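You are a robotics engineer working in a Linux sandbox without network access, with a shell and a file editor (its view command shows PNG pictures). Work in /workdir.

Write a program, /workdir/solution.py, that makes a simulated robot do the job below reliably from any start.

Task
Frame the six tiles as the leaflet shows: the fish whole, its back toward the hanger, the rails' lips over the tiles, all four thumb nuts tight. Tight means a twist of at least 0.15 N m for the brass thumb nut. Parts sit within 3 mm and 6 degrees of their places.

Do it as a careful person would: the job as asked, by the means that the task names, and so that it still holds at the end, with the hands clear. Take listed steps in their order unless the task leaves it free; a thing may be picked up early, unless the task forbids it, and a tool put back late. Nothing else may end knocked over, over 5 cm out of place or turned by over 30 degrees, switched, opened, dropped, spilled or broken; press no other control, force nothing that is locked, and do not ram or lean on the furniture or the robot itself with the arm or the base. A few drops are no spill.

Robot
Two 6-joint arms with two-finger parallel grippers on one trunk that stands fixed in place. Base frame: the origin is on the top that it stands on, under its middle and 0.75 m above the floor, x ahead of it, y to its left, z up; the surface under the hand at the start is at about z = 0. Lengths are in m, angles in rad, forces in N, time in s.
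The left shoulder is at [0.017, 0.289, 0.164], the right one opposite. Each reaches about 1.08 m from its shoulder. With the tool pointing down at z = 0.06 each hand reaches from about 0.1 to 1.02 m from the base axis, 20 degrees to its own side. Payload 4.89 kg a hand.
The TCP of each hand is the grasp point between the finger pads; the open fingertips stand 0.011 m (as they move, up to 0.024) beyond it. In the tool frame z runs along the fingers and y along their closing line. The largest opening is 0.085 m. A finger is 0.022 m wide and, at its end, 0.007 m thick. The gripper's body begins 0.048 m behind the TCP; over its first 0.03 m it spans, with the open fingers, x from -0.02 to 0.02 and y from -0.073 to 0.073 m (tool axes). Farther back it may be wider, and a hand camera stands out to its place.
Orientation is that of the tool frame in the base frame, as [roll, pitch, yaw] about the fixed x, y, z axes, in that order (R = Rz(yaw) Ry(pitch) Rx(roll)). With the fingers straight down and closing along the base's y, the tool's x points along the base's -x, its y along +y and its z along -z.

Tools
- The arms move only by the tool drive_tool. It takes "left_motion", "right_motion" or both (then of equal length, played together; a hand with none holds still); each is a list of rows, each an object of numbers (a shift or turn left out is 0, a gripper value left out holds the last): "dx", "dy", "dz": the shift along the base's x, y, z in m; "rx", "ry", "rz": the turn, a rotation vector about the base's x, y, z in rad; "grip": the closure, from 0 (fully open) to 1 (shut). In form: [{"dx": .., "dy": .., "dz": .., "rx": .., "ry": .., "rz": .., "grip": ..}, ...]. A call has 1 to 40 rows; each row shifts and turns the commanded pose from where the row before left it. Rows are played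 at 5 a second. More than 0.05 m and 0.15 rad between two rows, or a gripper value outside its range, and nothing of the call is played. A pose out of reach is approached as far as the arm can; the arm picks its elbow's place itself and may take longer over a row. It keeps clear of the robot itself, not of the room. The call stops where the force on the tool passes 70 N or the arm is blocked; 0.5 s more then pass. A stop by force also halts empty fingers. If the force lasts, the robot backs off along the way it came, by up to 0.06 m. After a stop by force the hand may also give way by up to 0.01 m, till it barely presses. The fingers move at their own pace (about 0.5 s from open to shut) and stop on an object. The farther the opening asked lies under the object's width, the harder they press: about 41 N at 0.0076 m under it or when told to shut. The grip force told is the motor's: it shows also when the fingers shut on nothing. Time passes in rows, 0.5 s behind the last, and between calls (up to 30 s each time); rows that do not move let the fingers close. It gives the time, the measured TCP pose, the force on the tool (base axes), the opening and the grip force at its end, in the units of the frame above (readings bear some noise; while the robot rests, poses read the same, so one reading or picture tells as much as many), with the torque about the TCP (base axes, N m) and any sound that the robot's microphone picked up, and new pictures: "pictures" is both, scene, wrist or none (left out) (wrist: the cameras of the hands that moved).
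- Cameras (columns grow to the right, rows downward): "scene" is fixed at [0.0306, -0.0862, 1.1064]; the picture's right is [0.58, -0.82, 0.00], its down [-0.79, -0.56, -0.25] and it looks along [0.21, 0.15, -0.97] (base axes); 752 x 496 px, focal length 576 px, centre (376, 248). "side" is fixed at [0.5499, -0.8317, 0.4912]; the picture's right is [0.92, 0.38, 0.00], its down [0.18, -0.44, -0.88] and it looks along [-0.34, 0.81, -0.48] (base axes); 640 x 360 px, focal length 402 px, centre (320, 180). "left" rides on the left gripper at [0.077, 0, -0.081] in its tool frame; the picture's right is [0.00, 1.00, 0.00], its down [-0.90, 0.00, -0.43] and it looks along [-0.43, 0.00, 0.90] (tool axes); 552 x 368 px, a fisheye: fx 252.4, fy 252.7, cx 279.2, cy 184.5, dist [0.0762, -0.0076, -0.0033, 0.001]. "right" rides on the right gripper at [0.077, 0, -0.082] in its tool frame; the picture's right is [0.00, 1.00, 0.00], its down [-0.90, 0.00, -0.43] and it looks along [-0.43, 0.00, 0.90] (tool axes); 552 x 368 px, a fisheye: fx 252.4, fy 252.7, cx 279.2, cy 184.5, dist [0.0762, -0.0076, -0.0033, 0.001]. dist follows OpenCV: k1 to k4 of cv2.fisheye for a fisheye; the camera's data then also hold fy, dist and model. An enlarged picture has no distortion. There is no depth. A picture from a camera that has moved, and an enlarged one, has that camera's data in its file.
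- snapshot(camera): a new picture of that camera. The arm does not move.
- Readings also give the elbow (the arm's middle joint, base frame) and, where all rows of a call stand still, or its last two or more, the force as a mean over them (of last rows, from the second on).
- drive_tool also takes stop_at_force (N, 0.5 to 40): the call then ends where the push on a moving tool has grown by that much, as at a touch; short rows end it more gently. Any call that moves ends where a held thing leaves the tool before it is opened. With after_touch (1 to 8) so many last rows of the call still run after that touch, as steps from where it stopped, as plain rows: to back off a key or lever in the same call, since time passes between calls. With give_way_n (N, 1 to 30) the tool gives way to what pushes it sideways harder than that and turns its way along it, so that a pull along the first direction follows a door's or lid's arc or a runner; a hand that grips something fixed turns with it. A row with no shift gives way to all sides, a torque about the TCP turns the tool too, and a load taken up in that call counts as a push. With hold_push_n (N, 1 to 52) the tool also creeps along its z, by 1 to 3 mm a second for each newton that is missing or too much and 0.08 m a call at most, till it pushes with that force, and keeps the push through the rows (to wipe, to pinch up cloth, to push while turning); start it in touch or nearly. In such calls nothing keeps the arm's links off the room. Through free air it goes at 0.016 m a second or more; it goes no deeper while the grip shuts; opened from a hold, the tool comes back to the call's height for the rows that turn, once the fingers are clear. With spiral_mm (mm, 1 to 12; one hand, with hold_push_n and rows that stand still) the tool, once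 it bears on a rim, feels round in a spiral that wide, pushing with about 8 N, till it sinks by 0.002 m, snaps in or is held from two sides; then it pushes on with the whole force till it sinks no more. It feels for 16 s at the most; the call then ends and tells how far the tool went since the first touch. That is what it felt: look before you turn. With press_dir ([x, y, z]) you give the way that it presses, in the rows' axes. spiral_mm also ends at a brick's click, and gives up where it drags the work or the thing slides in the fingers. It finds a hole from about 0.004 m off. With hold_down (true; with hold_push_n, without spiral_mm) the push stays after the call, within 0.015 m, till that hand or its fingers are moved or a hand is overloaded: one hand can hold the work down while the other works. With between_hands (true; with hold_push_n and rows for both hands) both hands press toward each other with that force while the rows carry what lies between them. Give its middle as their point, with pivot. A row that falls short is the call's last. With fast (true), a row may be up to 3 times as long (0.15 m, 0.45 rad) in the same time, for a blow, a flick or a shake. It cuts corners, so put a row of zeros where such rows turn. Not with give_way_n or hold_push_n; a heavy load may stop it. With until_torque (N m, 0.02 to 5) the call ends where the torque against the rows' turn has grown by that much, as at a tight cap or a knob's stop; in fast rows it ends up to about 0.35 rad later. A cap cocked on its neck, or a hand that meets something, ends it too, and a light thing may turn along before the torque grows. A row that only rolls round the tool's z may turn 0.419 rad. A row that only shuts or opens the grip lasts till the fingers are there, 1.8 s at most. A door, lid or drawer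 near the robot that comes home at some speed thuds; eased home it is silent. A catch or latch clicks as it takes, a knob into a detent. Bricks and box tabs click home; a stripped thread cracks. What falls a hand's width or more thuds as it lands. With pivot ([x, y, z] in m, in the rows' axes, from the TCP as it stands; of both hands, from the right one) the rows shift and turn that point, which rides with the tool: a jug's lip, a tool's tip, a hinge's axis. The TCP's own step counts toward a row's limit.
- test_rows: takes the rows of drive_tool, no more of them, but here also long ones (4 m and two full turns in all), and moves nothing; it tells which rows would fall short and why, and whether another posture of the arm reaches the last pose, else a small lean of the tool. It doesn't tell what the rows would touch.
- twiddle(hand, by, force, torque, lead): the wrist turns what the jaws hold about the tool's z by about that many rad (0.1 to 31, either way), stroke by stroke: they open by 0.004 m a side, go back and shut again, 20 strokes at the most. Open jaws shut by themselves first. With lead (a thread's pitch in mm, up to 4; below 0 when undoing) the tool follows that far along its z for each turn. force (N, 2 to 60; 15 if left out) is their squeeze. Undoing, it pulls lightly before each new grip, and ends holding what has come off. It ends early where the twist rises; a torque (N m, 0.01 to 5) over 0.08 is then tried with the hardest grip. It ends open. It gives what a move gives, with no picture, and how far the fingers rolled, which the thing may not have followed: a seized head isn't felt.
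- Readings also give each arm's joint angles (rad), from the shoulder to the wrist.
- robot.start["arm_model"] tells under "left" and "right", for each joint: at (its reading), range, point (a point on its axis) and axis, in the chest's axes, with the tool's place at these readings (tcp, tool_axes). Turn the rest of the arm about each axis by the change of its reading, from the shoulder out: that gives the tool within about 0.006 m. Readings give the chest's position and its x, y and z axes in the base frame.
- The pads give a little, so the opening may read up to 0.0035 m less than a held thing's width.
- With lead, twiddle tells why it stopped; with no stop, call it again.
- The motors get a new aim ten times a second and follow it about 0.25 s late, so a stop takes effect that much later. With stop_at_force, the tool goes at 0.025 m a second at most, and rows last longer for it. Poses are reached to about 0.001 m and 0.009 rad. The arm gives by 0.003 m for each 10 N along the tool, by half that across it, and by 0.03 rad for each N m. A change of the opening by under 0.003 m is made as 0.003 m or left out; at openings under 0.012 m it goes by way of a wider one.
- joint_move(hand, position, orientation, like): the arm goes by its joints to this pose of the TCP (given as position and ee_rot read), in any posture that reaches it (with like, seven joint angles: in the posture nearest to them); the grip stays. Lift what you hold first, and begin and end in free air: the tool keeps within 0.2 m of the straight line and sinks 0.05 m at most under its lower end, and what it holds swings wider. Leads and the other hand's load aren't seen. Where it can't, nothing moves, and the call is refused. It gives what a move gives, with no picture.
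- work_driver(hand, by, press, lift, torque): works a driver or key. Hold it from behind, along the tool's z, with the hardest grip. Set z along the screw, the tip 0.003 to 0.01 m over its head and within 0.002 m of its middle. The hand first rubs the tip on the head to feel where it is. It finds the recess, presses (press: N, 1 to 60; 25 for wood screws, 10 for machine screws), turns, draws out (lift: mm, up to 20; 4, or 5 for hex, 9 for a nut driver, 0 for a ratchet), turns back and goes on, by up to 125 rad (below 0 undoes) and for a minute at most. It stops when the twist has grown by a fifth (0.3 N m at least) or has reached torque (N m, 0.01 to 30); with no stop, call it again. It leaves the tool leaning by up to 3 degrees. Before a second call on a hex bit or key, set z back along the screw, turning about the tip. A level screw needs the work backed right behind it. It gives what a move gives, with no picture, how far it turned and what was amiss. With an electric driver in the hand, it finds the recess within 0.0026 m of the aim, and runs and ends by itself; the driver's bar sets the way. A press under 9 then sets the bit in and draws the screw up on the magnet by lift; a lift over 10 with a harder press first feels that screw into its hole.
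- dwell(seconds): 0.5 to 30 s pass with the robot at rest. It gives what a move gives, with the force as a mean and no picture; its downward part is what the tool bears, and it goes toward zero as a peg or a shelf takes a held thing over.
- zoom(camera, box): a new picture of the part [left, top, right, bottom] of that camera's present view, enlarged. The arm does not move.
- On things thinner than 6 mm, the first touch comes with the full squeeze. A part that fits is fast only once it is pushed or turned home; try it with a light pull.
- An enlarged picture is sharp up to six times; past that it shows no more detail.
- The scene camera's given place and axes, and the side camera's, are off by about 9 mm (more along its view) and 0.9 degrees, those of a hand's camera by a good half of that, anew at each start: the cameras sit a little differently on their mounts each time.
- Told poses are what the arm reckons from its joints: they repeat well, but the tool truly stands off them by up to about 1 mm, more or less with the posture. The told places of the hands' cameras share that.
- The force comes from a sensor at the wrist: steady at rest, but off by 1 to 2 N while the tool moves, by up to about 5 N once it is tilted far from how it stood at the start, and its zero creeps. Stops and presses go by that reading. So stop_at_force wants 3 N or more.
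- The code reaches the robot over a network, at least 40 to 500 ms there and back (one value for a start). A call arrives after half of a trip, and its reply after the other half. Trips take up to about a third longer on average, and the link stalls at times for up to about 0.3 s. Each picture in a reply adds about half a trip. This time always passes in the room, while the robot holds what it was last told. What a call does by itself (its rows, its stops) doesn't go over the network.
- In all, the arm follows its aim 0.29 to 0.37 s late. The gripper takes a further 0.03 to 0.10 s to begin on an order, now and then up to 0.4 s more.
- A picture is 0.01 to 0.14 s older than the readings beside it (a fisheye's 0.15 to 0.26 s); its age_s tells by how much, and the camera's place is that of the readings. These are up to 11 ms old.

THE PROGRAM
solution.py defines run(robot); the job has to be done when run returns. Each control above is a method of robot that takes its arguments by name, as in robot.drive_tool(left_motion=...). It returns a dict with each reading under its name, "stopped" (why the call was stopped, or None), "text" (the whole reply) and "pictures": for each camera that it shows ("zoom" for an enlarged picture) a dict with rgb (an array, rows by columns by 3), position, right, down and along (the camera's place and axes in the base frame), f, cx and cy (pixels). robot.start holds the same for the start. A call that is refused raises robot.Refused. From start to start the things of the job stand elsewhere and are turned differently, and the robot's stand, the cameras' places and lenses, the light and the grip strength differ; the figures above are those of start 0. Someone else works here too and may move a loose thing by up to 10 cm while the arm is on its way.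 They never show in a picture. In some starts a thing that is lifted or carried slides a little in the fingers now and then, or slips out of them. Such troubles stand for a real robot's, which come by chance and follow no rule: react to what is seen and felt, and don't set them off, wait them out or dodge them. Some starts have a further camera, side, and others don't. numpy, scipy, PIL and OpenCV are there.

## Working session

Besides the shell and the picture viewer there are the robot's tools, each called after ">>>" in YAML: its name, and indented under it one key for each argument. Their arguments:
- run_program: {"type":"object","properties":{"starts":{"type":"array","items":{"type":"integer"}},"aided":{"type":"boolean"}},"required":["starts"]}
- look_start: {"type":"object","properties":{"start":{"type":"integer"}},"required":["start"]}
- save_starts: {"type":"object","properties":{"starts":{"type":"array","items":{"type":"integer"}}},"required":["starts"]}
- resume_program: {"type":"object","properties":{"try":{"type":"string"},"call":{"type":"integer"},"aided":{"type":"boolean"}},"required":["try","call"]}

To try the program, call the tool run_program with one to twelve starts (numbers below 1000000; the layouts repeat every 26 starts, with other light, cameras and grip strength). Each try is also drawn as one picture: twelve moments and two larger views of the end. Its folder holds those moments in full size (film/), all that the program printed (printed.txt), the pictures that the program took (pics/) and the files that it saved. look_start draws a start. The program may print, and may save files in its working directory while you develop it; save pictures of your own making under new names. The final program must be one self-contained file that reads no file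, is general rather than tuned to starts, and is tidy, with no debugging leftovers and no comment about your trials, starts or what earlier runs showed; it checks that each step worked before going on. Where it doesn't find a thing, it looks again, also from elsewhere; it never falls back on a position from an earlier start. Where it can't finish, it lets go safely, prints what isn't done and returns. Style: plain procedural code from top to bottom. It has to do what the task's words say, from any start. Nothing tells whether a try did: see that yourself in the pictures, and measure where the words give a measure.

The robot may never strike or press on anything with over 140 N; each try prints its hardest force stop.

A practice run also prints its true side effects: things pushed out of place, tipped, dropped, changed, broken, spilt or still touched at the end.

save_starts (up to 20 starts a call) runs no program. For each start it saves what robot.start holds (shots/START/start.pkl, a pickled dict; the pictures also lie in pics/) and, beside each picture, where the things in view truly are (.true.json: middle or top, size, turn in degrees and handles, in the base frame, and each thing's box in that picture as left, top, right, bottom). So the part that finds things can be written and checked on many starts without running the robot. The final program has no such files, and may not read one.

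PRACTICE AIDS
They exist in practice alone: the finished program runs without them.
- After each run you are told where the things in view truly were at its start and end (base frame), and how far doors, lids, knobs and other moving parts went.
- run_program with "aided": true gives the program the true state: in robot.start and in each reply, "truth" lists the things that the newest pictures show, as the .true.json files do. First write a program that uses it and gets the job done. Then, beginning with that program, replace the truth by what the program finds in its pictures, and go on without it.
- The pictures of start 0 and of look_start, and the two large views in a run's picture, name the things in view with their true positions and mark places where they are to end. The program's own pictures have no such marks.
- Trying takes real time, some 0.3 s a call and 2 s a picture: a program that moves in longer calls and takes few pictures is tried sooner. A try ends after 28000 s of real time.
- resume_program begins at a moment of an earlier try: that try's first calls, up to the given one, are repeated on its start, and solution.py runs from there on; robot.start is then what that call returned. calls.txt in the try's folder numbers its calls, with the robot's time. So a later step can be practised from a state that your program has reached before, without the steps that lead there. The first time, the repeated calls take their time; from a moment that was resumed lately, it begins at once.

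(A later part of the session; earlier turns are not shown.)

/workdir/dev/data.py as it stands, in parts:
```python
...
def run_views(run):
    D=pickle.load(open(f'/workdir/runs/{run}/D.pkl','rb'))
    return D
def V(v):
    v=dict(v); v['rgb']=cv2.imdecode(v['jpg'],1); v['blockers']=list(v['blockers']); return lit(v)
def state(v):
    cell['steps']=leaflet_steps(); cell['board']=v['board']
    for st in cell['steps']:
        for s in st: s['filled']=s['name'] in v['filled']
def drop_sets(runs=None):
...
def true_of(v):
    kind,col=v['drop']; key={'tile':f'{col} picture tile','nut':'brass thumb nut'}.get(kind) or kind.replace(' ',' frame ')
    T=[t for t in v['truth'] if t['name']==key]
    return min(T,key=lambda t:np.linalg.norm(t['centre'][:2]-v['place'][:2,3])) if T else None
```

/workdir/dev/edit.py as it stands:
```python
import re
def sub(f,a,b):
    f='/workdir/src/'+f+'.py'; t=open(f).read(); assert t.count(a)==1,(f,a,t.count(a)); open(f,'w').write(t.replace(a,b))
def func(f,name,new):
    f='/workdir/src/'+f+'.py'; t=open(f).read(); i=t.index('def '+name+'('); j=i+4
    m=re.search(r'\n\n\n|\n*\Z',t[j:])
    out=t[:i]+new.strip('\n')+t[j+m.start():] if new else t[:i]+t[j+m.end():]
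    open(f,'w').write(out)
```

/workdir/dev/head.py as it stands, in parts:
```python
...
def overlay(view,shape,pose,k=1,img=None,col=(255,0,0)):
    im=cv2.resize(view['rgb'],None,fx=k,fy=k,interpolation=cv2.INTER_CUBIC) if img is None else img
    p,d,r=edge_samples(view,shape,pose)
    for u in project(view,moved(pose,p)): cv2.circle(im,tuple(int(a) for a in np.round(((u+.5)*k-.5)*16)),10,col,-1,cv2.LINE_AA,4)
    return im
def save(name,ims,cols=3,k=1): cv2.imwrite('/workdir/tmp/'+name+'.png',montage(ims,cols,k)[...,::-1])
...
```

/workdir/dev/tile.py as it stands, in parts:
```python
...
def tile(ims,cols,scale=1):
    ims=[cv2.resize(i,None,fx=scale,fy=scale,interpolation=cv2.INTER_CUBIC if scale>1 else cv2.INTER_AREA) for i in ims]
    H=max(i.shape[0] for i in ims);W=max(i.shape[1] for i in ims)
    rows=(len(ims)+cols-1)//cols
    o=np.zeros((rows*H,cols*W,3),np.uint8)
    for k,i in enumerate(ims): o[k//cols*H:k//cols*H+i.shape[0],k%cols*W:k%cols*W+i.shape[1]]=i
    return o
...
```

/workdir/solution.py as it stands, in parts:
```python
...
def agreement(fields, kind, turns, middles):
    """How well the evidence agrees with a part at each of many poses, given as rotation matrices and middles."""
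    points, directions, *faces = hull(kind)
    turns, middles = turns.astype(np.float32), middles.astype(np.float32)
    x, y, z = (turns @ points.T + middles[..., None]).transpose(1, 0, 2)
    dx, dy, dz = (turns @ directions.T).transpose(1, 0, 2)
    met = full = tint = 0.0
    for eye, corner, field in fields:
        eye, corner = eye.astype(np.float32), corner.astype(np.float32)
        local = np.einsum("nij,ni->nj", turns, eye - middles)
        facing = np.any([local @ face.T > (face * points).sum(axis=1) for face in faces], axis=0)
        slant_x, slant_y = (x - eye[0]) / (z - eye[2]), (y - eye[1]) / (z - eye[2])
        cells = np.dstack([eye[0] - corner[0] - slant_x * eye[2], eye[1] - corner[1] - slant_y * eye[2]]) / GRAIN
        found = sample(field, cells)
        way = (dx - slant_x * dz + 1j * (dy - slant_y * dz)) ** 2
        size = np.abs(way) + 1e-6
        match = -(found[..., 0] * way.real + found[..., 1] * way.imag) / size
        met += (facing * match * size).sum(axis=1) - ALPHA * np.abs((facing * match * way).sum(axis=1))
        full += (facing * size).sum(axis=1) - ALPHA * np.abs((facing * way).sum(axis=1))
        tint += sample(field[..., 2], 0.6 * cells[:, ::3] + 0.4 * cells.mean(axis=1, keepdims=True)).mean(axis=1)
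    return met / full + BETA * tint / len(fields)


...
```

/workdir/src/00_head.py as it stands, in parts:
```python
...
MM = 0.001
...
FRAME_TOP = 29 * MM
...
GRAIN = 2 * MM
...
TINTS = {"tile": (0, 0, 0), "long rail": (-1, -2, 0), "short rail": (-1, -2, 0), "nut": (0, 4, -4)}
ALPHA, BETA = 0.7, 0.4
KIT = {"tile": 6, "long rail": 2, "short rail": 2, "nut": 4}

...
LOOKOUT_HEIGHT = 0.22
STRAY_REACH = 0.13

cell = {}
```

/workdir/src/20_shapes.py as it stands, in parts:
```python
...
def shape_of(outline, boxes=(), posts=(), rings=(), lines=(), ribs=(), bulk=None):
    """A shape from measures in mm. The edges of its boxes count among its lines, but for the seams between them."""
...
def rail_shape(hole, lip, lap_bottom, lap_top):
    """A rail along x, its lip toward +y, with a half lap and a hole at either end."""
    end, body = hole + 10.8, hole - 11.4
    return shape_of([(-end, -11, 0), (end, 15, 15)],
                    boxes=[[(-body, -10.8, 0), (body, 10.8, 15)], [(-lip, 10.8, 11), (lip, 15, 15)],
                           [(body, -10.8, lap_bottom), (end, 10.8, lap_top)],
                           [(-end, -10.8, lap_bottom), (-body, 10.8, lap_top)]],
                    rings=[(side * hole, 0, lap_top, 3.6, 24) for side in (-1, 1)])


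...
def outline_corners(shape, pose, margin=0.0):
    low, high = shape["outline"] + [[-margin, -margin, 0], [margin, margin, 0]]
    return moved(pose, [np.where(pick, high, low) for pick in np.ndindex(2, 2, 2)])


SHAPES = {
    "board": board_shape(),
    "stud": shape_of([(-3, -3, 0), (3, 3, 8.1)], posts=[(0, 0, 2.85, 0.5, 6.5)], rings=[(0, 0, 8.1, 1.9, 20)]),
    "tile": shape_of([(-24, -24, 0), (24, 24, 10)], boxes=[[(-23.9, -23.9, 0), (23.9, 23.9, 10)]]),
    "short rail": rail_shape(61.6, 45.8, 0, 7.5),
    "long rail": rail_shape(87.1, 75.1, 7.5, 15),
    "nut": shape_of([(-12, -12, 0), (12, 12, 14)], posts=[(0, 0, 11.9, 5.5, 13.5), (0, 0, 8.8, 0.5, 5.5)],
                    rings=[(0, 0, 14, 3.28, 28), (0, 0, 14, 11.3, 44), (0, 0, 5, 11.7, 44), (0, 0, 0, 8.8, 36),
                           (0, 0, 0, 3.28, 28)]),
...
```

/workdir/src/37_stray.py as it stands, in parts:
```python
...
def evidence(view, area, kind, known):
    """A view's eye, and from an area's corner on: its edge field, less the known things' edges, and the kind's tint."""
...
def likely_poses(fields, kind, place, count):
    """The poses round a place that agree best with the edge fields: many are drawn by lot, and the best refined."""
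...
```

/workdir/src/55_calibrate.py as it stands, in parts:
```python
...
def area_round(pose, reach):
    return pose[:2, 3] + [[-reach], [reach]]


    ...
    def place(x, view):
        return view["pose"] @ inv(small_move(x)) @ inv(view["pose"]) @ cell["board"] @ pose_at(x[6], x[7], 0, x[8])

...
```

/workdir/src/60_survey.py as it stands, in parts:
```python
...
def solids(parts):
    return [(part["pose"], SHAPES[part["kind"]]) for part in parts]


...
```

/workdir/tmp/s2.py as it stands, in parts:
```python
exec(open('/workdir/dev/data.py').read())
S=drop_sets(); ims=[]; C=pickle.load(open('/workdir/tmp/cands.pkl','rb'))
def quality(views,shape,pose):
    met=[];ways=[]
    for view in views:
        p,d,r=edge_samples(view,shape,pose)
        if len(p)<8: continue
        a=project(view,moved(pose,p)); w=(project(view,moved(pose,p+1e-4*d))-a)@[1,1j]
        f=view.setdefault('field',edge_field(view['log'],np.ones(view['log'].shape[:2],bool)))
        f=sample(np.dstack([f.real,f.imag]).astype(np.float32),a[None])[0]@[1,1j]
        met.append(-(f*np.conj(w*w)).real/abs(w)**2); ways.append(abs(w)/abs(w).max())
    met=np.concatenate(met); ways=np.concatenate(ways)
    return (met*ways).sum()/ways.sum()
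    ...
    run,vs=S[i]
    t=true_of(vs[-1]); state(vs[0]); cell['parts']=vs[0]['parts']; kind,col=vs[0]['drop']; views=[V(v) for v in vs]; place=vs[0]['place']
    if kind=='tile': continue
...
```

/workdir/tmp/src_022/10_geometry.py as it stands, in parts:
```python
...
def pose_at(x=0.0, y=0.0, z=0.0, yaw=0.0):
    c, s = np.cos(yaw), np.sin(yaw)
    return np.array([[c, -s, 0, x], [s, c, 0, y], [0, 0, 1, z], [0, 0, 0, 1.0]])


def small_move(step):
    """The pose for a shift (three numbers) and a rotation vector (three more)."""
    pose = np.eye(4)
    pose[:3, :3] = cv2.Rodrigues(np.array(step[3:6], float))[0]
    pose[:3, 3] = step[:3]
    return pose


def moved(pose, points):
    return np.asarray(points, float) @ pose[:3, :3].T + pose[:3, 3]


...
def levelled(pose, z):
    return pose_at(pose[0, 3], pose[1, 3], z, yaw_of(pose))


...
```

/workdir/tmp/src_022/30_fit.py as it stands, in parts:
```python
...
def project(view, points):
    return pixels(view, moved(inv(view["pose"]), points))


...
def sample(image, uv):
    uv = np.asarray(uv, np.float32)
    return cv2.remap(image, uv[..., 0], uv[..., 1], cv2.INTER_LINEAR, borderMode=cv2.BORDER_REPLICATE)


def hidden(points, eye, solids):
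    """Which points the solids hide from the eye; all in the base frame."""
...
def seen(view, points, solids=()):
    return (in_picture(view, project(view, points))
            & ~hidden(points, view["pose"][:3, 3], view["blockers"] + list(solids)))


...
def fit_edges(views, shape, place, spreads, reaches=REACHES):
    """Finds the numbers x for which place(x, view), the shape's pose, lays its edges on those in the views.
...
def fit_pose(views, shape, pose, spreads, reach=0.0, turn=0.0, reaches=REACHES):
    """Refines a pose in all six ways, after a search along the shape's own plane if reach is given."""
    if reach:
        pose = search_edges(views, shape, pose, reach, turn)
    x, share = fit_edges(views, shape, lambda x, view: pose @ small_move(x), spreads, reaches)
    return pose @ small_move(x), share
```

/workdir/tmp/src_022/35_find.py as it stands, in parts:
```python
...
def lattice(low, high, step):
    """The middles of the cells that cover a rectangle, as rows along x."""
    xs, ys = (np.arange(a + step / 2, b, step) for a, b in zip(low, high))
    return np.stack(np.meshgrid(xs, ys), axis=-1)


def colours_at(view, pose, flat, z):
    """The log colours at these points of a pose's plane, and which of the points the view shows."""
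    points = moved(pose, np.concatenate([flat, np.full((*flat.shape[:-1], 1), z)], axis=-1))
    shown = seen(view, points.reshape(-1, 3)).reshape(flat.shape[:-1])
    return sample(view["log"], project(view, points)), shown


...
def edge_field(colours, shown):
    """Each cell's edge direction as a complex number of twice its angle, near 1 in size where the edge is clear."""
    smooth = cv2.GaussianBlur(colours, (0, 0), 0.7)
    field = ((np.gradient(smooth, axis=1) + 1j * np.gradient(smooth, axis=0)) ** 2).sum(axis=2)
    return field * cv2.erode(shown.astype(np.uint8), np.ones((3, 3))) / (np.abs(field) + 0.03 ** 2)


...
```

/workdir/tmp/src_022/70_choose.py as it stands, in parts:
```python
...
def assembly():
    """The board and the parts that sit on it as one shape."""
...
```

View /workdir/tmp/a.png

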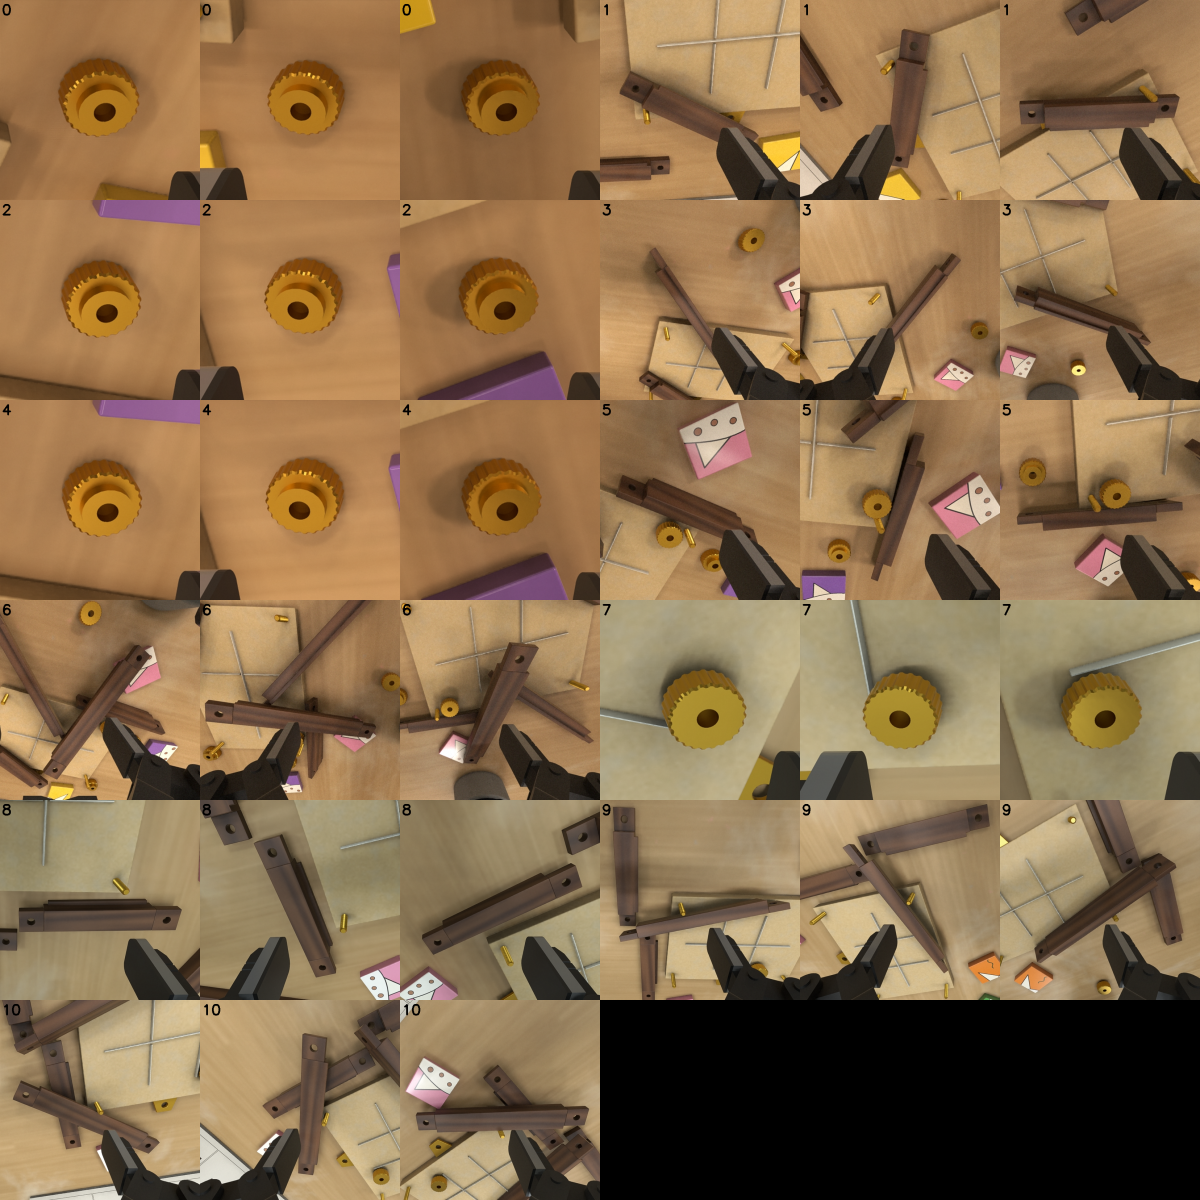

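```bash
cd /workdir; cat > tmp/n2.py <<'E'
exec(open('/workdir/dev/data.py').read())
S=drop_sets(['026']); ims=[]
from scipy.optimize import minimize
def ringscore(views,c,z,r,eyeside=0):
    s=0
    for v in views:
        a=np.arange(72)*np.pi/36; o=np.stack([np.cos(a),np.sin(a),0*a],1)
        if eyeside: o=o[(o@(v['pose'][:3,3]-[*c,0]))*eyeside>0]
        f=lambda rr: sample(v['soft'],project(v,np.array([*c,z])+rr*o)[None])[0]
        s+=np.sqrt(np.linalg.norm(f(r+.00025)-f(r-.00025),axis=1)).mean()
    return s/len(views)
for i in (0,2,7):
    run,vs=S[i]; t=true_of(vs[-1]); views=[V(v) for v in vs[3:]]
    for v in views: v['soft']=cv2.GaussianBlur(v['log'],(0,0),1.5)
    z0=t['foot_top_z'][0]
    best=max(((ringscore(views,c,z0+z,.0033),tuple(c),z) for c in t['centre'][:2]+lattice([-.002]*2,[.002]*2,.0002).reshape(-1,2) for z in (.013,.0135,.014,.0145,.015)))
    _,c,zt=best; print(i,'top',zt,np.array(c)-t['centre'][:2])
    for side in (1,-1):
        G=np.array([[ringscore(views,c,z0+zt-d*MM,r*MM,side) for r in np.arange(6,13,.25)] for d in np.arange(-1,15.1,.5)])
        pk=np.argwhere((G==cv2.dilate(G,np.ones((3,3))))&(G>.6*G.max()))
        print(' side',side,[(-1+a*.5,6+b*.25,round(float(G[a,b]),2)) for a,b in pk.tolist()])
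    pose=pose_at(*c,z0+zt)@(small_move([0,0,0,np.pi,0,0]) if t['tilt'] else pose_at(z=-.014))
    ims.append(overlay(views[0],SHAPES['nut'],pose)[100:450,100:450])
save('a',ims,3)
E
OMP_NUM_THREADS=1 python3 tmp/n2.py
```

```text
0 top 0.0135 [-0.0013  0.0005]
 side 1 [(0.5, 7.75, 0.67), (2.5, 11.75, 0.48), (4.0, 8.0, 0.51), (4.0, 11.0, 0.48), (4.0, 12.0, 0.54), (6.0, 11.25, 0.48), (7.0, 10.5, 0.47), (9.5, 9.0, 0.4), (11.5, 8.0, 0.41), (12.5, 12.0, 0.67), (13.0, 7.0, 0.41), (14.5, 6.0, 0.4), (15.0, 11.0, 0.57)]
 side -1 [(4.0, 6.0, 0.39), (5.0, 12.0, 0.58), (7.0, 8.0, 0.37)]
2 top 0.014 [-0.0015  0.0001]
 side 1 [(0.5, 7.75, 0.66), (3.0, 11.75, 0.49), (4.5, 11.0, 0.48), (4.5, 12.0, 0.52), (5.0, 7.75, 0.53), (6.0, 11.25, 0.46), (13.0, 12.0, 0.68)]
 side -1 [(4.5, 6.0, 0.39), (5.5, 12.0, 0.61)]
7 top 0.014 [0.0007 0.0003]
 side 1 [(-1.0, 11.5, 0.47), (-0.5, 12.0, 0.49), (0.0, 11.0, 0.48), (7.5, 7.5, 0.34), (9.0, 11.75, 0.53), (10.5, 11.0, 0.5), (11.5, 10.5, 0.48), (13.0, 9.5, 0.45), (15.0, 8.5, 0.43)]
 side -1 [(1.0, 12.0, 0.57)]
```

View /workdir/tmp/a.png

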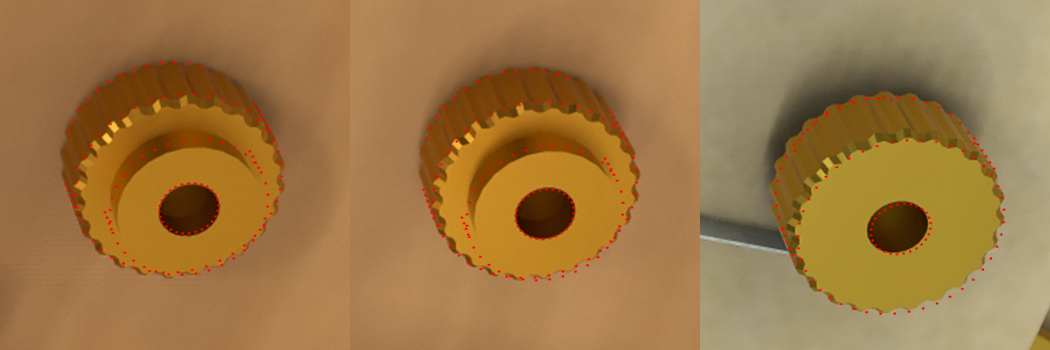

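```bash
cd /workdir; python3 - <<'E'
exec(open('/workdir/dev/edit.py').read())
sub('20_shapes','(0, 0, 8.8, 0.5, 5.5)','(0, 0, 7.6, 0.5, 5.5)')
sub('20_shapes','(0, 0, 0, 8.8, 36)','(0, 0, 0, 7.6, 36)')
E
for r in 020_start1 020_start4 020_start5 021_start4 022_start5 022_start7 023_start5; do echo $r; awk '/plan thumb nut/{f=1} f' runs/$r/log.txt | grep -E "plan thumb|stud fit|touch|load" | sed -E 's/^ *[0-9]+ //; s/plan thumb nut ([0-9]) (left|right).*/\nN\1 \2/; s/stud fit \[([^,]*),([^,]*),.*\] (.*)/S(\1\2 \3)/; s/load \[([^,]*),([^,]*),([^,]*),[^,]*,([^,]*),.*\] .*/L(\1\2\3 p\4)/; s/touch (.*) (.*) (.*)/[\1,\2:\3]/' | tr '\n' ' ' | sed 's/ N/\nN/g' | cut -c1-330; echo; done
```

```text
020_start1

020_start4

020_start5

021_start4

022_start5

N3 right L(-0.5 -0.1 0.6 p 0.8) S(-0.1 -0.2 1) L(-0.5 -0.1 0.6 p 0.8) S(-0.4 -0.4 0.866) [0,4:8.25] [0,0:6.05] 
N1 right L(-0.4 -0.1 0.3 p 1.3) S(-0.0 0.1 0.903) L(-0.2 -0.0 0.0 p 1.1) S(0.1 0.1 0.805) [0,4:8.52] [0,0:6.12] 
N2 left L(0.3 -0.4 1.1 p 0.8) S(0.4 -0.1 1) L(0.3 -0.4 1.1 p 0.8) S(0.4 -0.1 0.987) [0,4:8.45] [0,0:8.25] [1.4,0:8.25] [-1.4,0:6.15] 
N4 left L(0.3 -0.4 -0.0 p 1.4) S(-0.4 -0.3 1) L(0.3 -0.5 0.0 p 1.5) S(1.2 1.1 0.841) [0,4:8.51] [0,0:8.31] [1.4,0:8.21] [-1.4,0:8.41] [0,1.4:8.31] [0,-1.4:7.61] L(-0.1 -0.4 0.0 p 0.6) S(0.2 -0.7 0.97) [0,4:8.34] [0,0:7.24] [1.4,0:8.44] [-1.4,0:8.34] [0,1.4:6.14] 

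022_start7

N1 left L(1.2 -1.1 -0.5 p -0.1) S(0.7 -0.1 1) L(1.0 -1.1 -0.3 p 0.2) S(-0.9 -0.2 0.913) [0,4:7.81] [0,0:7.81] [1.4,0:5.71] 
N4 left L(1.5 -1.1 -0.0 p -0.3) S(0.2 0.3 1) L(1.5 -1.1 -0.1 p -0.3) S(0.1 0.2 0.93) [0,4:7.63] [0,0:5.93] 
N2 left L(0.9 -1.1 -0.2 p 0.2) S(-0.1 0.1 0.967) L(0.8 -1.1 -0.1 p 0.2) S(-0.8 0.2 0.869) [0,4:7.7] [0,0:5.4] 
N3 left L(-0.6 -1.2 -0.2 p 0.6) S(-1.0 -0.3 0.588) L(-0.4 -1.2 -0.7 p 0.1) S(1.4 1.2 0.546) [0,4:8.05] [0,0:5.75] 

023_start5

N1 right L(0.8 -0.0 0.6 p 1.3) S(-0.3 0.3 0.936) L(1.0 0.0 0.3 p 1.0) S(-1.6 0.4 0.837) [0,4:8.15] [0,0:7.65] [1.4,0:5.95] 
N2 right L(0.5 -0.1 1.2 p 1.1) S(0.1 -0.0 0.967) L(0.5 -0.1 1.1 p 1.0) S(-0.9 -0.2 0.934) [0,4:8.45] [0,0:6.25] 
awk: fatal: cannot open file `runs/021_start4/log.txt' for reading: No such file or directory
```

```bash
cd /workdir; cat > tmp/n3.py <<'E'
exec(open('/workdir/dev/data.py').read())
def model(z,r,top=11.3): return shape_of([(-12, -12, 0), (12, 12, 14)], posts=[(0, 0, 11.9, z+.5, 13.5),(0,0,7.6,.5,z+.5)],rings=[(0, 0, 14, 3.28, 28), (0, 0, 14, top, 44), (0, 0, z, r, 44)])
M=[model(6,11.9),model(5,11.7),model(5.4,11.9),model(5.4,11.9,11.5)]
out=[]
for run in ('022_start5','022_start7','023_start5'):
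    D=run_views(run)
    for i,v in enumerate(D):
        if v['by'][0]=='measure_load' and len(D[i+1]['blockers'])>1 and D[i+1]['blockers'][1][1]['posts']:
            a=V(v); held=inv(a['hand'])@D[i+1]['blockers'][1][0]; held=levelled(held,held[2,3]); row=[]
            for m in M:
                x,sh=fit_edges([a],m,lambda x,view: view['hand']@small_move(x)@held,[3*MM,MM,2*MM,.01,.06,.015])
                p=small_move(x)@held; row+=[p[0,3]*1000,np.degrees(x[4]),sh]
            out.append(row)
out=np.array(out); np.set_printoptions(precision=2,suppress=True,linewidth=150); print(out[::2]); print(out.mean(0)); print(out.std(0))
E
OMP_NUM_THREADS=1 python3 tmp/n3.py
```

```text
[[-1.4   1.14  0.79 -1.02  0.88  0.88 -1.01  0.85  0.86 -1.05  1.63  0.8 ]
 [-1.31  1.5   0.81 -0.74  0.96  0.89 -0.7   0.79  0.88 -0.74  1.58  0.84]
 [-0.58  1.09  0.85  0.02  0.48  0.84 -0.15  0.68  0.87 -0.18  1.55  0.86]
 [-0.43  1.46  0.83 -0.07  1.05  0.9  -0.05  1.03  0.89  0.06  1.66  0.83]
 [-0.48  0.61  0.9  -0.45  0.55  0.92 -0.27  0.37  0.91 -0.32  1.34  0.87]
 [ 1.22  0.01  0.86  0.71  0.48  0.83  0.68  0.49  0.78  1.46  0.57  0.9 ]
 [ 1.86 -0.3   0.78  1.45  0.04  0.83  1.63 -0.13  0.83  1.8   0.53  0.81]
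 [ 0.65  0.33  0.78  0.55  0.47  0.82  0.75  0.26  0.81  0.58  1.04  0.81]
 [-0.44  0.13  0.86 -0.42  0.18  0.89 -0.08 -0.19  0.87 -0.09  0.65  0.85]
 [ 0.43  1.12  0.76  0.34  1.22  0.84  0.35  1.18  0.82  0.31  2.06  0.83]
 [-0.56  1.39  0.81 -0.4   1.28  0.9  -0.05  0.91  0.85 -0.22  1.85  0.77]]
[-0.08  0.79  0.82  0.01  0.7   0.87  0.09  0.6   0.86  0.14  1.33  0.83]
[1.   0.6  0.04 0.69 0.4  0.04 0.71 0.43 0.04 0.83 0.51 0.03]
```

```bash
cd /workdir; cat > tmp/s1.py <<'E'
exec(open('/workdir/dev/data.py').read())
S=drop_sets(['026']); ims=[]; out={}
for i,(run,vs) in enumerate(S):
    if i==4: continue
    t=true_of(vs[-1]); state(vs[0]); cell['parts']=vs[0]['parts']; kind,col=vs[0]['drop']; views=[V(v) for v in vs]; place=vs[0]['place']
    known=[(cell['board'],assembly())]+solids(cell['parts'])
    t0=time.time(); mid=SHAPES[kind]['outline'].mean(0)
    F=[evidence(v,area_round(place,.24),kind,known) for v in views]
    P=likely_poses(F[:3],kind,place,4)
    print(i,kind,t['tilt'],'%.1fs'%(time.time()-t0),[(round(float(s),2),int(np.linalg.norm(moved(p,mid)-t['centre'])*1000),int(np.degrees(np.arccos(p[2,2])))) for s,p in P],flush=True)
    R0=STRAY_REACH; STRAY_REACH=.025
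    P=likely_poses(F,kind,pose_at(*t['centre']),8); out[i]=P; STRAY_REACH=R0
    print('     ',[(round(float(s),2),int(np.linalg.norm(moved(p,mid)-t['centre'])*1000),int(np.degrees(np.arccos(p[2,2])))) for s,p in P],flush=True)
pickle.dump(out,open('/workdir/tmp/cands.pkl','wb'))
E
OMP_NUM_THREADS=1 python3 tmp/s1.py; sed -i "s/S=drop_sets()/S=drop_sets(['026'])/; s/for v in vs\]; place/for v in vs[3:]]; place/" tmp/s2.py;  OMP_NUM_THREADS=1 python3 tmp/s2.py
```

```text
0 nut 180 7.7s [(1.16, 1, 176), (1.11, 1, 29), (1.04, 5, 31), (1.04, 2, 100)]
      [(1.12, 1, 178), (1.03, 1, 27), (0.97, 5, 93), (0.95, 2, 97), (0.94, 4, 110), (0.92, 4, 88), (0.91, 2, 48), (0.89, 4, 111)]
1 short rail 0 7.5s [(1.17, 7, 170), (1.13, 3, 4), (1.08, 2, 157), (1.07, 3, 150)]
      [(1.05, 8, 10), (1.02, 2, 8), (0.95, 11, 81), (0.95, 2, 158), (0.9, 4, 64), (0.87, 5, 98), (0.84, 6, 116), (0.81, 12, 111)]
2 nut 180 8.2s [(1.14, 2, 175), (1.11, 2, 23), (1.1, 127, 0), (1.07, 4, 30)]
      [(1.09, 1, 179), (0.95, 2, 61), (0.93, 6, 99), (0.93, 2, 90), (0.92, 3, 99), (0.91, 3, 108), (0.9, 5, 90), (0.89, 5, 110)]
3 long rail 96 7.4s [(1.07, 3, 60), (1.05, 9, 103), (1.05, 3, 89), (1.0, 12, 88)]
      [(0.93, 5, 89), (0.91, 14, 93), (0.88, 3, 60), (0.86, 11, 120), (0.84, 2, 84), (0.81, 2, 31), (0.79, 11, 61), (0.79, 9, 16)]
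5 short rail 69 7.2s [(1.01, 3, 46), (0.97, 4, 108), (0.95, 10, 67), (0.95, 1, 82)]
      [(0.91, 2, 51), (0.85, 5, 106), (0.85, 1, 78), (0.83, 3, 24), (0.8, 7, 68), (0.77, 3, 32), (0.77, 21, 80), (0.77, 11, 105)]
6 long rail 15 7.6s [(1.03, 86, 99), (1.01, 89, 96), (1.0, 86, 87), (0.98, 83, 100)]
      [(0.86, 0, 166), (0.83, 7, 97), (0.82, 3, 61), (0.81, 9, 70), (0.81, 1, 146), (0.8, 9, 116), (0.8, 3, 27), (0.79, 28, 6)]
7 nut 0 8.4s [(1.15, 1, 9), (1.03, 6, 107), (1.01, 3, 71), (1.01, 6, 33)]
      [(1.12, 0, 2), (1.02, 4, 30), (0.99, 3, 75), (0.95, 4, 88), (0.91, 2, 63), (0.91, 2, 86), (-1.0, 1, 6), (-1.0, 1, 6)]
8 short rail 180 7.1s [(1.21, 1, 14), (1.2, 5, 59), (1.17, 9, 50), (1.15, 3, 43)]
      [(1.15, 1, 8), (1.1, 6, 129), (1.07, 2, 38), (1.0, 11, 127), (0.99, 8, 15), (0.94, 6, 118), (0.92, 13, 159), (-1.0, 1, 15)]
9 long rail 69 7.5s [(1.02, 1, 116), (0.98, 7, 65), (0.95, 12, 64), (0.91, 6, 35)]
      [(0.97, 1, 116), (0.91, 7, 91), (0.9, 6, 63), (0.89, 7, 65), (0.89, 4, 89), (0.88, 9, 44), (0.87, 5, 37), (0.85, 8, 53)]
10 long rail 3 7.2s [(1.17, 1, 9), (1.13, 5, 88), (1.1, 2, 160), (1.1, 5, 71)]
      [(1.1, 1, 8), (1.06, 6, 91), (1.0, 1, 95), (0.99, 8, 84), (0.98, 1, 30), (0.97, 10, 83), (0.94, 5, 5), (-1.0, 1, 8)]
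0 nut 180 2.2s [(0.48, 0.86, 1, 179), (0.47, 0.82, 1, 178), (0.39, 0.63, 1, 4), (0.26, 0.61, 2, 25), (0.23, 0.65, 3, 46)]
1 short rail 0 3.8s [(0.79, 0.87, 0, 0), (0.36, 0.6, 2, 63), (0.34, 0.52, 2, 175), (0.33, 0.56, 2, 5), (0.33, 0.59, 2, 176)]
2 nut 180 2.1s [(0.49, 0.82, 1, 179), (0.36, 0.62, 1, 4), (0.22, 0.61, 3, 90), (0.19, 0.59, 4, 90), (0.19, 0.56, 5, 91)]
3 long rail 96 3.8s [(0.55, 0.61, 6, 119), (0.45, 0.45, 9, 122), (0.43, 0.54, 4, 91), (0.43, 0.39, 1, 86), (0.39, 0.41, 4, 58)]
5 short rail 69 4.5s [(0.33, 0.45, 2, 123), (0.29, 0.52, 2, 56), (0.28, 0.44, 22, 77), (0.23, 0.44, 1, 79), (0.23, 0.43, 22, 103)]
6 long rail 15 3.9s [(0.84, 0.85, 0, 15), (0.52, 0.42, 2, 147), (0.4, 0.46, 0, 14), (0.39, 0.29, 3, 154), (0.34, 0.55, 1, 164)]
7 nut 0 2.2s [(0.47, 0.81, 0, 0), (0.47, 0.82, 0, 0), (0.47, 0.82, 0, 0), (0.25, 0.42, 1, 165), (0.24, 0.41, 1, 175)]
8 short rail 180 3.9s [(0.62, 0.65, 0, 171), (0.57, 0.45, 1, 165), (0.57, 0.46, 1, 165), (0.56, 0.59, 0, 164), (0.5, 0.47, 2, 148)]
9 long rail 69 4.7s [(0.56, 0.43, 1, 118), (0.51, 0.43, 2, 118), (0.5, 0.46, 1, 61), (0.48, 0.33, 6, 110), (0.47, 0.39, 6, 145)]
10 long rail 3 4.3s [(0.84, 0.74, 0, 3), (0.84, 0.73, 0, 3), (0.49, 0.52, 3, 151), (0.46, 0.36, 5, 96), (0.44, 0.48, 1, 174)]
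```

```bash
cd /workdir; cat > src/37_stray.py <<'E'

# ---------------------------------------------------------------- finding a part that lies anyhow
# Many poses are tried at once, given as arrays of rotation matrices and of the part's middles.

@cache
def sparse_edges(kind):
    """Points on a part's edges, from its middle; the edges' directions; and which of them show in each of the OUTLOOKS."""
    shape = SHAPES[kind]
    points, directions, _ = points_along([(a, b, 14 * MM, False) for a, b in shape["lines"]], shape["rings"], 4)
    if kind == "nut":
        knurl = points_along([], [(0, 0, 9.5 * MM, 12 * MM, 12)])[0]
        points, directions = np.vstack([points, knurl]), np.vstack([directions, np.tile([0, 0, 1], (12, 1))])
    middle = shape["outline"].mean(axis=0)
    shown = [~hidden(points, middle + 0.2 * outlook, [(np.eye(4), shape)]) for outlook in OUTLOOKS]
    return np.float32(points - middle), np.float32(directions), np.array(shown)


def evidence(view, kind, place, reach, grain):
    """A view redrawn on the bench round a place: its edge field, less the known things' edges, and the kind's tint."""
    flat, known = lattice(*area_round(place, reach), grain), [(cell["board"], assembly())] + solids(cell["parts"])
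    blur = 0.3 * grain * view["f"][0] / np.linalg.norm(view["pose"][:3, 3] - place[:3, 3])
    colours, shown = colours_at(dict(view, log=cv2.GaussianBlur(view["log"], (0, 0), blur)), np.eye(4), flat, 0.0)
    eye, explained = view["pose"][:3, 3], np.zeros(shown.shape, np.uint8)
    for pose, shape in known:
        rays = moved(pose, edge_samples(dict(view, blockers=known), shape, pose)[0]) - eye
        for x, y in np.rint((eye[:2] - rays[:, :2] * eye[2] / rays[:, 2:] - flat[0, 0]) / grain).astype(int):
            cv2.circle(explained, (x, y), 1, 1, -1)
    field = edge_field(colours, shown) * (1 - explained)
    tint = np.where(shown, np.clip((colours - np.median(colours[shown], axis=0)) @ TINTS[kind], 0, 1), 0.5)
    return np.float32(eye), np.float32((eye[:2] - flat[0, 0]) / grain), grain, np.float32(np.dstack([field.real, field.imag, tint]))


def agreement(clues, kind, turns, middles):
    """How well the evidence of several views agrees with a part at each pose; edges of one direction alone count little."""
    points, directions, shown = sparse_edges(kind)
    turns, middles = np.float32(turns), np.float32(middles)
    x, y, z = (turns @ points.T + middles[..., None]).transpose(1, 0, 2)
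    dx, dy, dz = (turns @ directions.T).transpose(1, 0, 2)
    met = full = tint = 0.0
    for eye, foot, grain, field in clues:
        weight = shown[(np.einsum("nij,ni->nj", turns, eye - middles) @ OUTLOOKS.T).argmax(axis=1)]
        slant_x, slant_y = (x - eye[0]) / (z - eye[2]), (y - eye[1]) / (z - eye[2])
        cells = np.dstack([foot[0] - slant_x * (eye[2] / grain), foot[1] - slant_y * (eye[2] / grain)])
        found = sample(field, cells)
        way = weight * (dx - slant_x * dz + 1j * (dy - slant_y * dz)) ** 2
        size = np.abs(way) + 1e-6
        match = -(found[..., 0] * way.real + found[..., 1] * way.imag)
        met += match.sum(axis=1) - 0.7 * np.abs((match / size * way).sum(axis=1))
        full += size.sum(axis=1) - 0.7 * np.abs(way.sum(axis=1))
        tint += sample(field[..., 2], 0.6 * cells[:, ::4] + 0.4 * cells.mean(axis=1, keepdims=True)).mean(axis=1)
    return met / full + 0.4 * tint / len(clues) - 20 * np.maximum(-z.min(axis=1) - 3 * MM, 0)


def fittest(clues, kind, turns, middles, blur):
    """From each row of poses the one that agrees best with the evidence, blurred by that much (m); and their scores."""
    soft = [(eye, foot, grain, cv2.GaussianBlur(field, (0, 0), blur / grain)) for eye, foot, grain, field in clues]
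    scores = agreement(soft, kind, turns.reshape(-1, 3, 3), middles.reshape(-1, 3)).reshape(middles.shape[:2])
    best = np.arange(len(scores)), scores.argmax(axis=1)
    return turns[best], middles[best], scores[best]


def climb(clues, kind, turns, middles, first, last):
    """Improves poses by ever smaller random steps, dropping the worst as it goes. Gives those left, the best first."""
    generator, size = np.random.default_rng(0), np.ptp(SHAPES[kind]["outline"], axis=0)
    for step in np.geomspace(first, last, 14):
        shifts, tilts = generator.normal(0, step, (2, len(turns), 30, 3)) * np.linspace(0, 1, 30)[:, None]
        tilts = Rotation.from_rotvec(tilts.reshape(-1, 3) / np.linalg.norm(size / 2 * (1 - np.eye(3)), axis=1)).as_matrix()
        turns, middles, scores = fittest(clues, kind, turns[:, None] @ tilts.reshape(-1, 30, 3, 3), middles[:, None] + shifts,
                                         0.3 * MM + step / 2)
        kept = np.argsort(-scores)[:int(0.85 * len(scores))]
        turns, middles = turns[kept], middles[kept]
    return turns, middles


def distinct_poses(kind, turns, middles, spacing):
    """The poses in turn, but for those at which no corner of the part lies this far from an earlier one's."""
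    shape, taken = SHAPES[kind], []
    for turn, middle in zip(turns, middles):
        pose = small_move([*middle, *Rotation.from_matrix(turn).as_rotvec()]) @ pose_at(*-shape["outline"].mean(axis=0))
        corners = moved(pose, [(0, 0, -0.01), (0, 0, 0.02)]) if kind == "nut" else outline_corners(shape, pose)
        if all(np.linalg.norm(corners - earlier, axis=1).max() > spacing for earlier in taken):
            taken.append(corners)
            yield pose


def middle_of(kind, pose):
    return pose @ pose_at(*SHAPES[kind]["outline"].mean(axis=0))


def rough_poses(views, kind, place):
    """Where round a place a part of this kind may lie, the likeliest first, from many poses drawn by lot."""
    clues = [evidence(view, kind, place, STRAY_REACH + 0.1, GRAIN) for view in views]
    generator, half, seeds = np.random.default_rng(0), np.ptp(SHAPES[kind]["outline"], axis=0) / 2, []
    for spread in (0.1, 0.3, 1.0) * 8:
        tilts = generator.normal(0, spread * np.minimum(0.03 / half[1::-1], 2), (9000, 2))
        turns = Rotation.from_euler("xyz", np.c_[tilts, generator.uniform(0, 2 * np.pi, 9000)]).as_matrix()
        middles = np.c_[place[:2, 3] + generator.normal(0, STRAY_REACH / 3, (9000, 2)),
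                        np.abs(turns[:, 2]) @ half + generator.uniform(-3 * MM, FRAME_TOP, 9000)]
        seeds.append(fittest(clues, kind, turns.reshape(25, -1, 3, 3), middles.reshape(25, -1, 3), 3 * MM)[:2])
    turns, middles = climb(clues, kind, *map(np.concatenate, zip(*seeds)), 5 * MM, MM)
    taken = []
    for turn, middle in zip(turns, middles):
        if all(np.linalg.norm(middle - earlier) > 0.03 for earlier in taken):
            taken.append(middle)
            yield small_move([*middle, *Rotation.from_matrix(turn).as_rotvec()])


def exact_pose(views, kind, rough):
    """The part's pose near a rough one of its middle, which may be rolled or turned wrongly; and the share of edges met."""
    shape = SHAPES[kind]
    radius = np.linalg.norm(shape["outline"][1, :2])
    clues = [evidence(view, kind, rough, radius + 0.06, MM) for view in views]
    turns = rough[:3, :3] @ Rotation.from_euler("ZX", list(product((0, np.pi), np.arange(24) * np.pi / 12)) * 6).as_matrix()
    turns, middles = climb(clues, kind, turns, np.tile(rough[:3, 3], (len(turns), 1)), 5 * MM, 0.5 * MM)
    spreads = [2 * MM] * 3 + [0.15, 2 * MM / radius, 1e-4 if kind == "nut" else 2 * MM / radius]
    fits = [fit_pose(views, shape, pose, spreads) for pose in islice(distinct_poses(kind, turns, middles, 4 * MM), 5)]
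    return fits
E
python3 - <<'E'
exec(open('/workdir/dev/edit.py').read())
func('30_fit','edge_samples','''
def points_along(lines, rings, thinning=1):
    """Points on rings and on lines, given as (start, end, spacing, whether a rib); their directions; which are ribs."""
    points, directions, ribs = [], [], []
    for a, b, spacing, rib in lines:
        length = np.linalg.norm(b - a)
        count = max(2 // thinning, 1, int(length / spacing))
        points.append(a + np.outer((np.arange(count) + 0.5) / count, b - a))
        directions.append(np.tile((b - a) / length, (count, 1)))
        ribs.append(np.full(count, rib))
    for x, y, z, radius, count in rings:
        angle = np.linspace(0, 2 * np.pi, count // thinning, endpoint=False)
        points.append(np.stack([x + radius * np.cos(angle), y + radius * np.sin(angle), z + 0 * angle], axis=1))
        directions.append(np.stack([-np.sin(angle), np.cos(angle), 0 * angle], axis=1))
        ribs.append(np.zeros(len(angle), bool))
    return np.vstack(points), np.vstack(directions), np.concatenate(ribs)


def edge_samples(view, shape, pose):
    """Points on the shape's visible edges, the edges' directions and which of them are thin ribs."""
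    eye = moved(inv(pose), view["pose"][:3, 3])
    lines = [(a, b, 3 * MM, False) for a, b in shape["lines"]] + [(a, b, 3 * MM, True) for a, b in shape["ribs"]]
    for x, y, radius, bottom, top in shape["posts"]:
        away = np.hypot(eye[0] - x, eye[1] - y)
        for side in (-1, 1) if away > 0.02 else ():
            angle = np.arctan2(eye[1] - y, eye[0] - x) + side * np.arccos(radius / away)
            foot = [x + radius * np.cos(angle), y + radius * np.sin(angle)]
            lines.append((np.array([*foot, bottom]), np.array([*foot, top]), 1.2 * MM, False))
    points, directions, ribs = points_along(lines, shape["rings"])
    keep = seen(view, moved(pose, points), [(pose, shape)])
    return points[keep], directions[keep], ribs[keep]
''')
sub('00_head','ALPHA, BETA = 0.7, 0.4\n','')
sub('00_head','STRAY_REACH = 0.13\n','STRAY_REACH = 0.13\nOUTLOOKS = np.float32([(np.sqrt(1 - z * z) * np.cos(2.4 * n), np.sqrt(1 - z * z) * np.sin(2.4 * n), z)\n                       for n, z in enumerate(np.linspace(-0.99, 0.99, 100))])\n')
sub('20_shapes','''rings=[(side * hole, 0, lap_top, 3.6, 24) for side in (-1, 1)])''','''rings=[(side * hole, 0, z, 3.6, 24) for side in (-1, 1) for z in (lap_bottom, lap_top)])''')
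E
cat > tmp/s1.py <<'E'
exec(open('/workdir/dev/data.py').read())
S=drop_sets(sys.argv[1:] or ['026']); ims=[]; out={}
for i,(run,vs) in enumerate(S):
    t=true_of(vs[-1]); state(vs[0]); cell['parts']=vs[0]['parts']; kind,col=vs[0]['drop']; views=[V(v) for v in vs]; place=vs[0]['place']
    t0=time.time(); mid=SHAPES[kind]['outline'].mean(0)
    P=list(islice(rough_poses(views[:3],kind,place),3))
    d=[int(np.linalg.norm(p[:3,3]-t['centre'])*1000) for p in P]; t1=time.time()
    F=exact_pose(views[3:] or views,kind,P[np.argmin(d)])
    print(i,kind,t['tilt'],'%.0fs %.0fs'%(t1-t0,time.time()-t1),d,[(round(float(s),2),int(np.linalg.norm(moved(p,mid)-t['centre'])*1000),int(np.degrees(np.arccos(p[2,2])))) for p,s in F],flush=True)
E
(OMP_NUM_THREADS=1 python3 tmp/s1.py 026 > tmp/o1 2>&1 &  OMP_NUM_THREADS=1 python3 tmp/s1.py 024 025 > tmp/o2 2>&1; wait); cat tmp/o1 tmp/o2
```

```text
0 nut 180 5s 1s [2] [(0.73, 1, 179)]
1 short rail 0 6s 1s [7] [(0.39, 9, 92), (0.33, 10, 84), (0.34, 9, 102), (0.41, 9, 172)]
2 nut 180 5s 1s [2] [(0.7, 1, 179)]
3 long rail 96 7s 2s [3] [(0.68, 3, 96), (0.58, 2, 96), (0.43, 8, 81)]
4 nut 180 4s 1s [1] [(0.71, 1, 179)]
5 short rail 69 5s 1s [4, 124] [(0.63, 0, 69)]
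6 long rail 15 7s 2s [83, 4] [(0.8, 0, 15), (0.8, 0, 15), (0.49, 1, 16), (0.52, 1, 13), (0.26, 2, 111)]
7 nut 0 4s 1s [1] [(0.7, 0, 0)]
8 short rail 180 6s 1s [4] [(0.83, 0, 179), (0.79, 4, 179)]
9 long rail 69 7s 2s [0] [(0.76, 1, 69)]
10 long rail 3 7s 2s [1] [(0.67, 0, 3), (0.29, 4, 99)]
0 nut 0 5s 1s [5] [(0.52, 0, 15), (0.42, 5, 100)]
1 nut 90 5s 1s [3, 54] [(0.64, 1, 87)]
2 tile 62 3s 1s [1] [(0.88, 0, 116), (0.88, 0, 63)]
3 nut 180 5s 1s [4] [(0.7, 3, 15), (0.72, 1, 178)]
4 short rail 73 6s 1s [6, 28] [(0.71, 1, 72), (0.73, 1, 72), (0.72, 1, 72), (0.41, 4, 99), (0.37, 10, 104)]
5 tile 3 3s 1s [2] [(0.74, 1, 3), (0.75, 1, 3), (0.74, 1, 176)]
6 nut 180 5s 1s [2] [(0.51, 1, 7)]
7 long rail 96 6s 2s [5] [(0.79, 5, 95), (0.57, 8, 79), (0.5, 7, 65), (0.64, 5, 81)]
8 short rail 14 6s 1s [5, 36, 42] [(0.83, 0, 13), (0.46, 8, 158), (0.49, 3, 118), (0.42, 5, 108)]
9 tile 41 3s 1s [2, 125] [(0.69, 0, 41), (0.68, 0, 138), (0.68, 0, 41), (0.69, 0, 138)]
10 long rail 22 7s 1s [5, 83] [(0.68, 0, 21), (0.27, 3, 79)]
11 tile 4 3s 1s [4] [(0.8, 1, 3), (0.8, 1, 3), (0.79, 1, 176)]
12 nut 180 4s 1s [1] [(0.68, 3, 2)]
13 short rail 31 6s 1s [0] [(0.74, 0, 29), (0.43, 4, 138), (0.71, 0, 33)]
14 tile 16 3s 1s [4] [(0.74, 0, 163), (0.74, 0, 163), (0.74, 0, 16), (0.74, 0, 16)]
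15 nut 0 4s 1s [2] [(0.88, 1, 2)]
16 long rail 69 6s 1s [1] [(0.79, 0, 70), (0.43, 6, 110)]
17 tile 0 3s 1s [7] [(0.65, 0, 1), (0.6, 1, 178), (0.59, 1, 1), (0.48, 1, 14)]
18 long rail 67 6s 2s [27, 7] [(0.63, 1, 75), (0.79, 1, 67), (0.37, 4, 89), (0.62, 3, 67), (0.48, 5, 91)]
```

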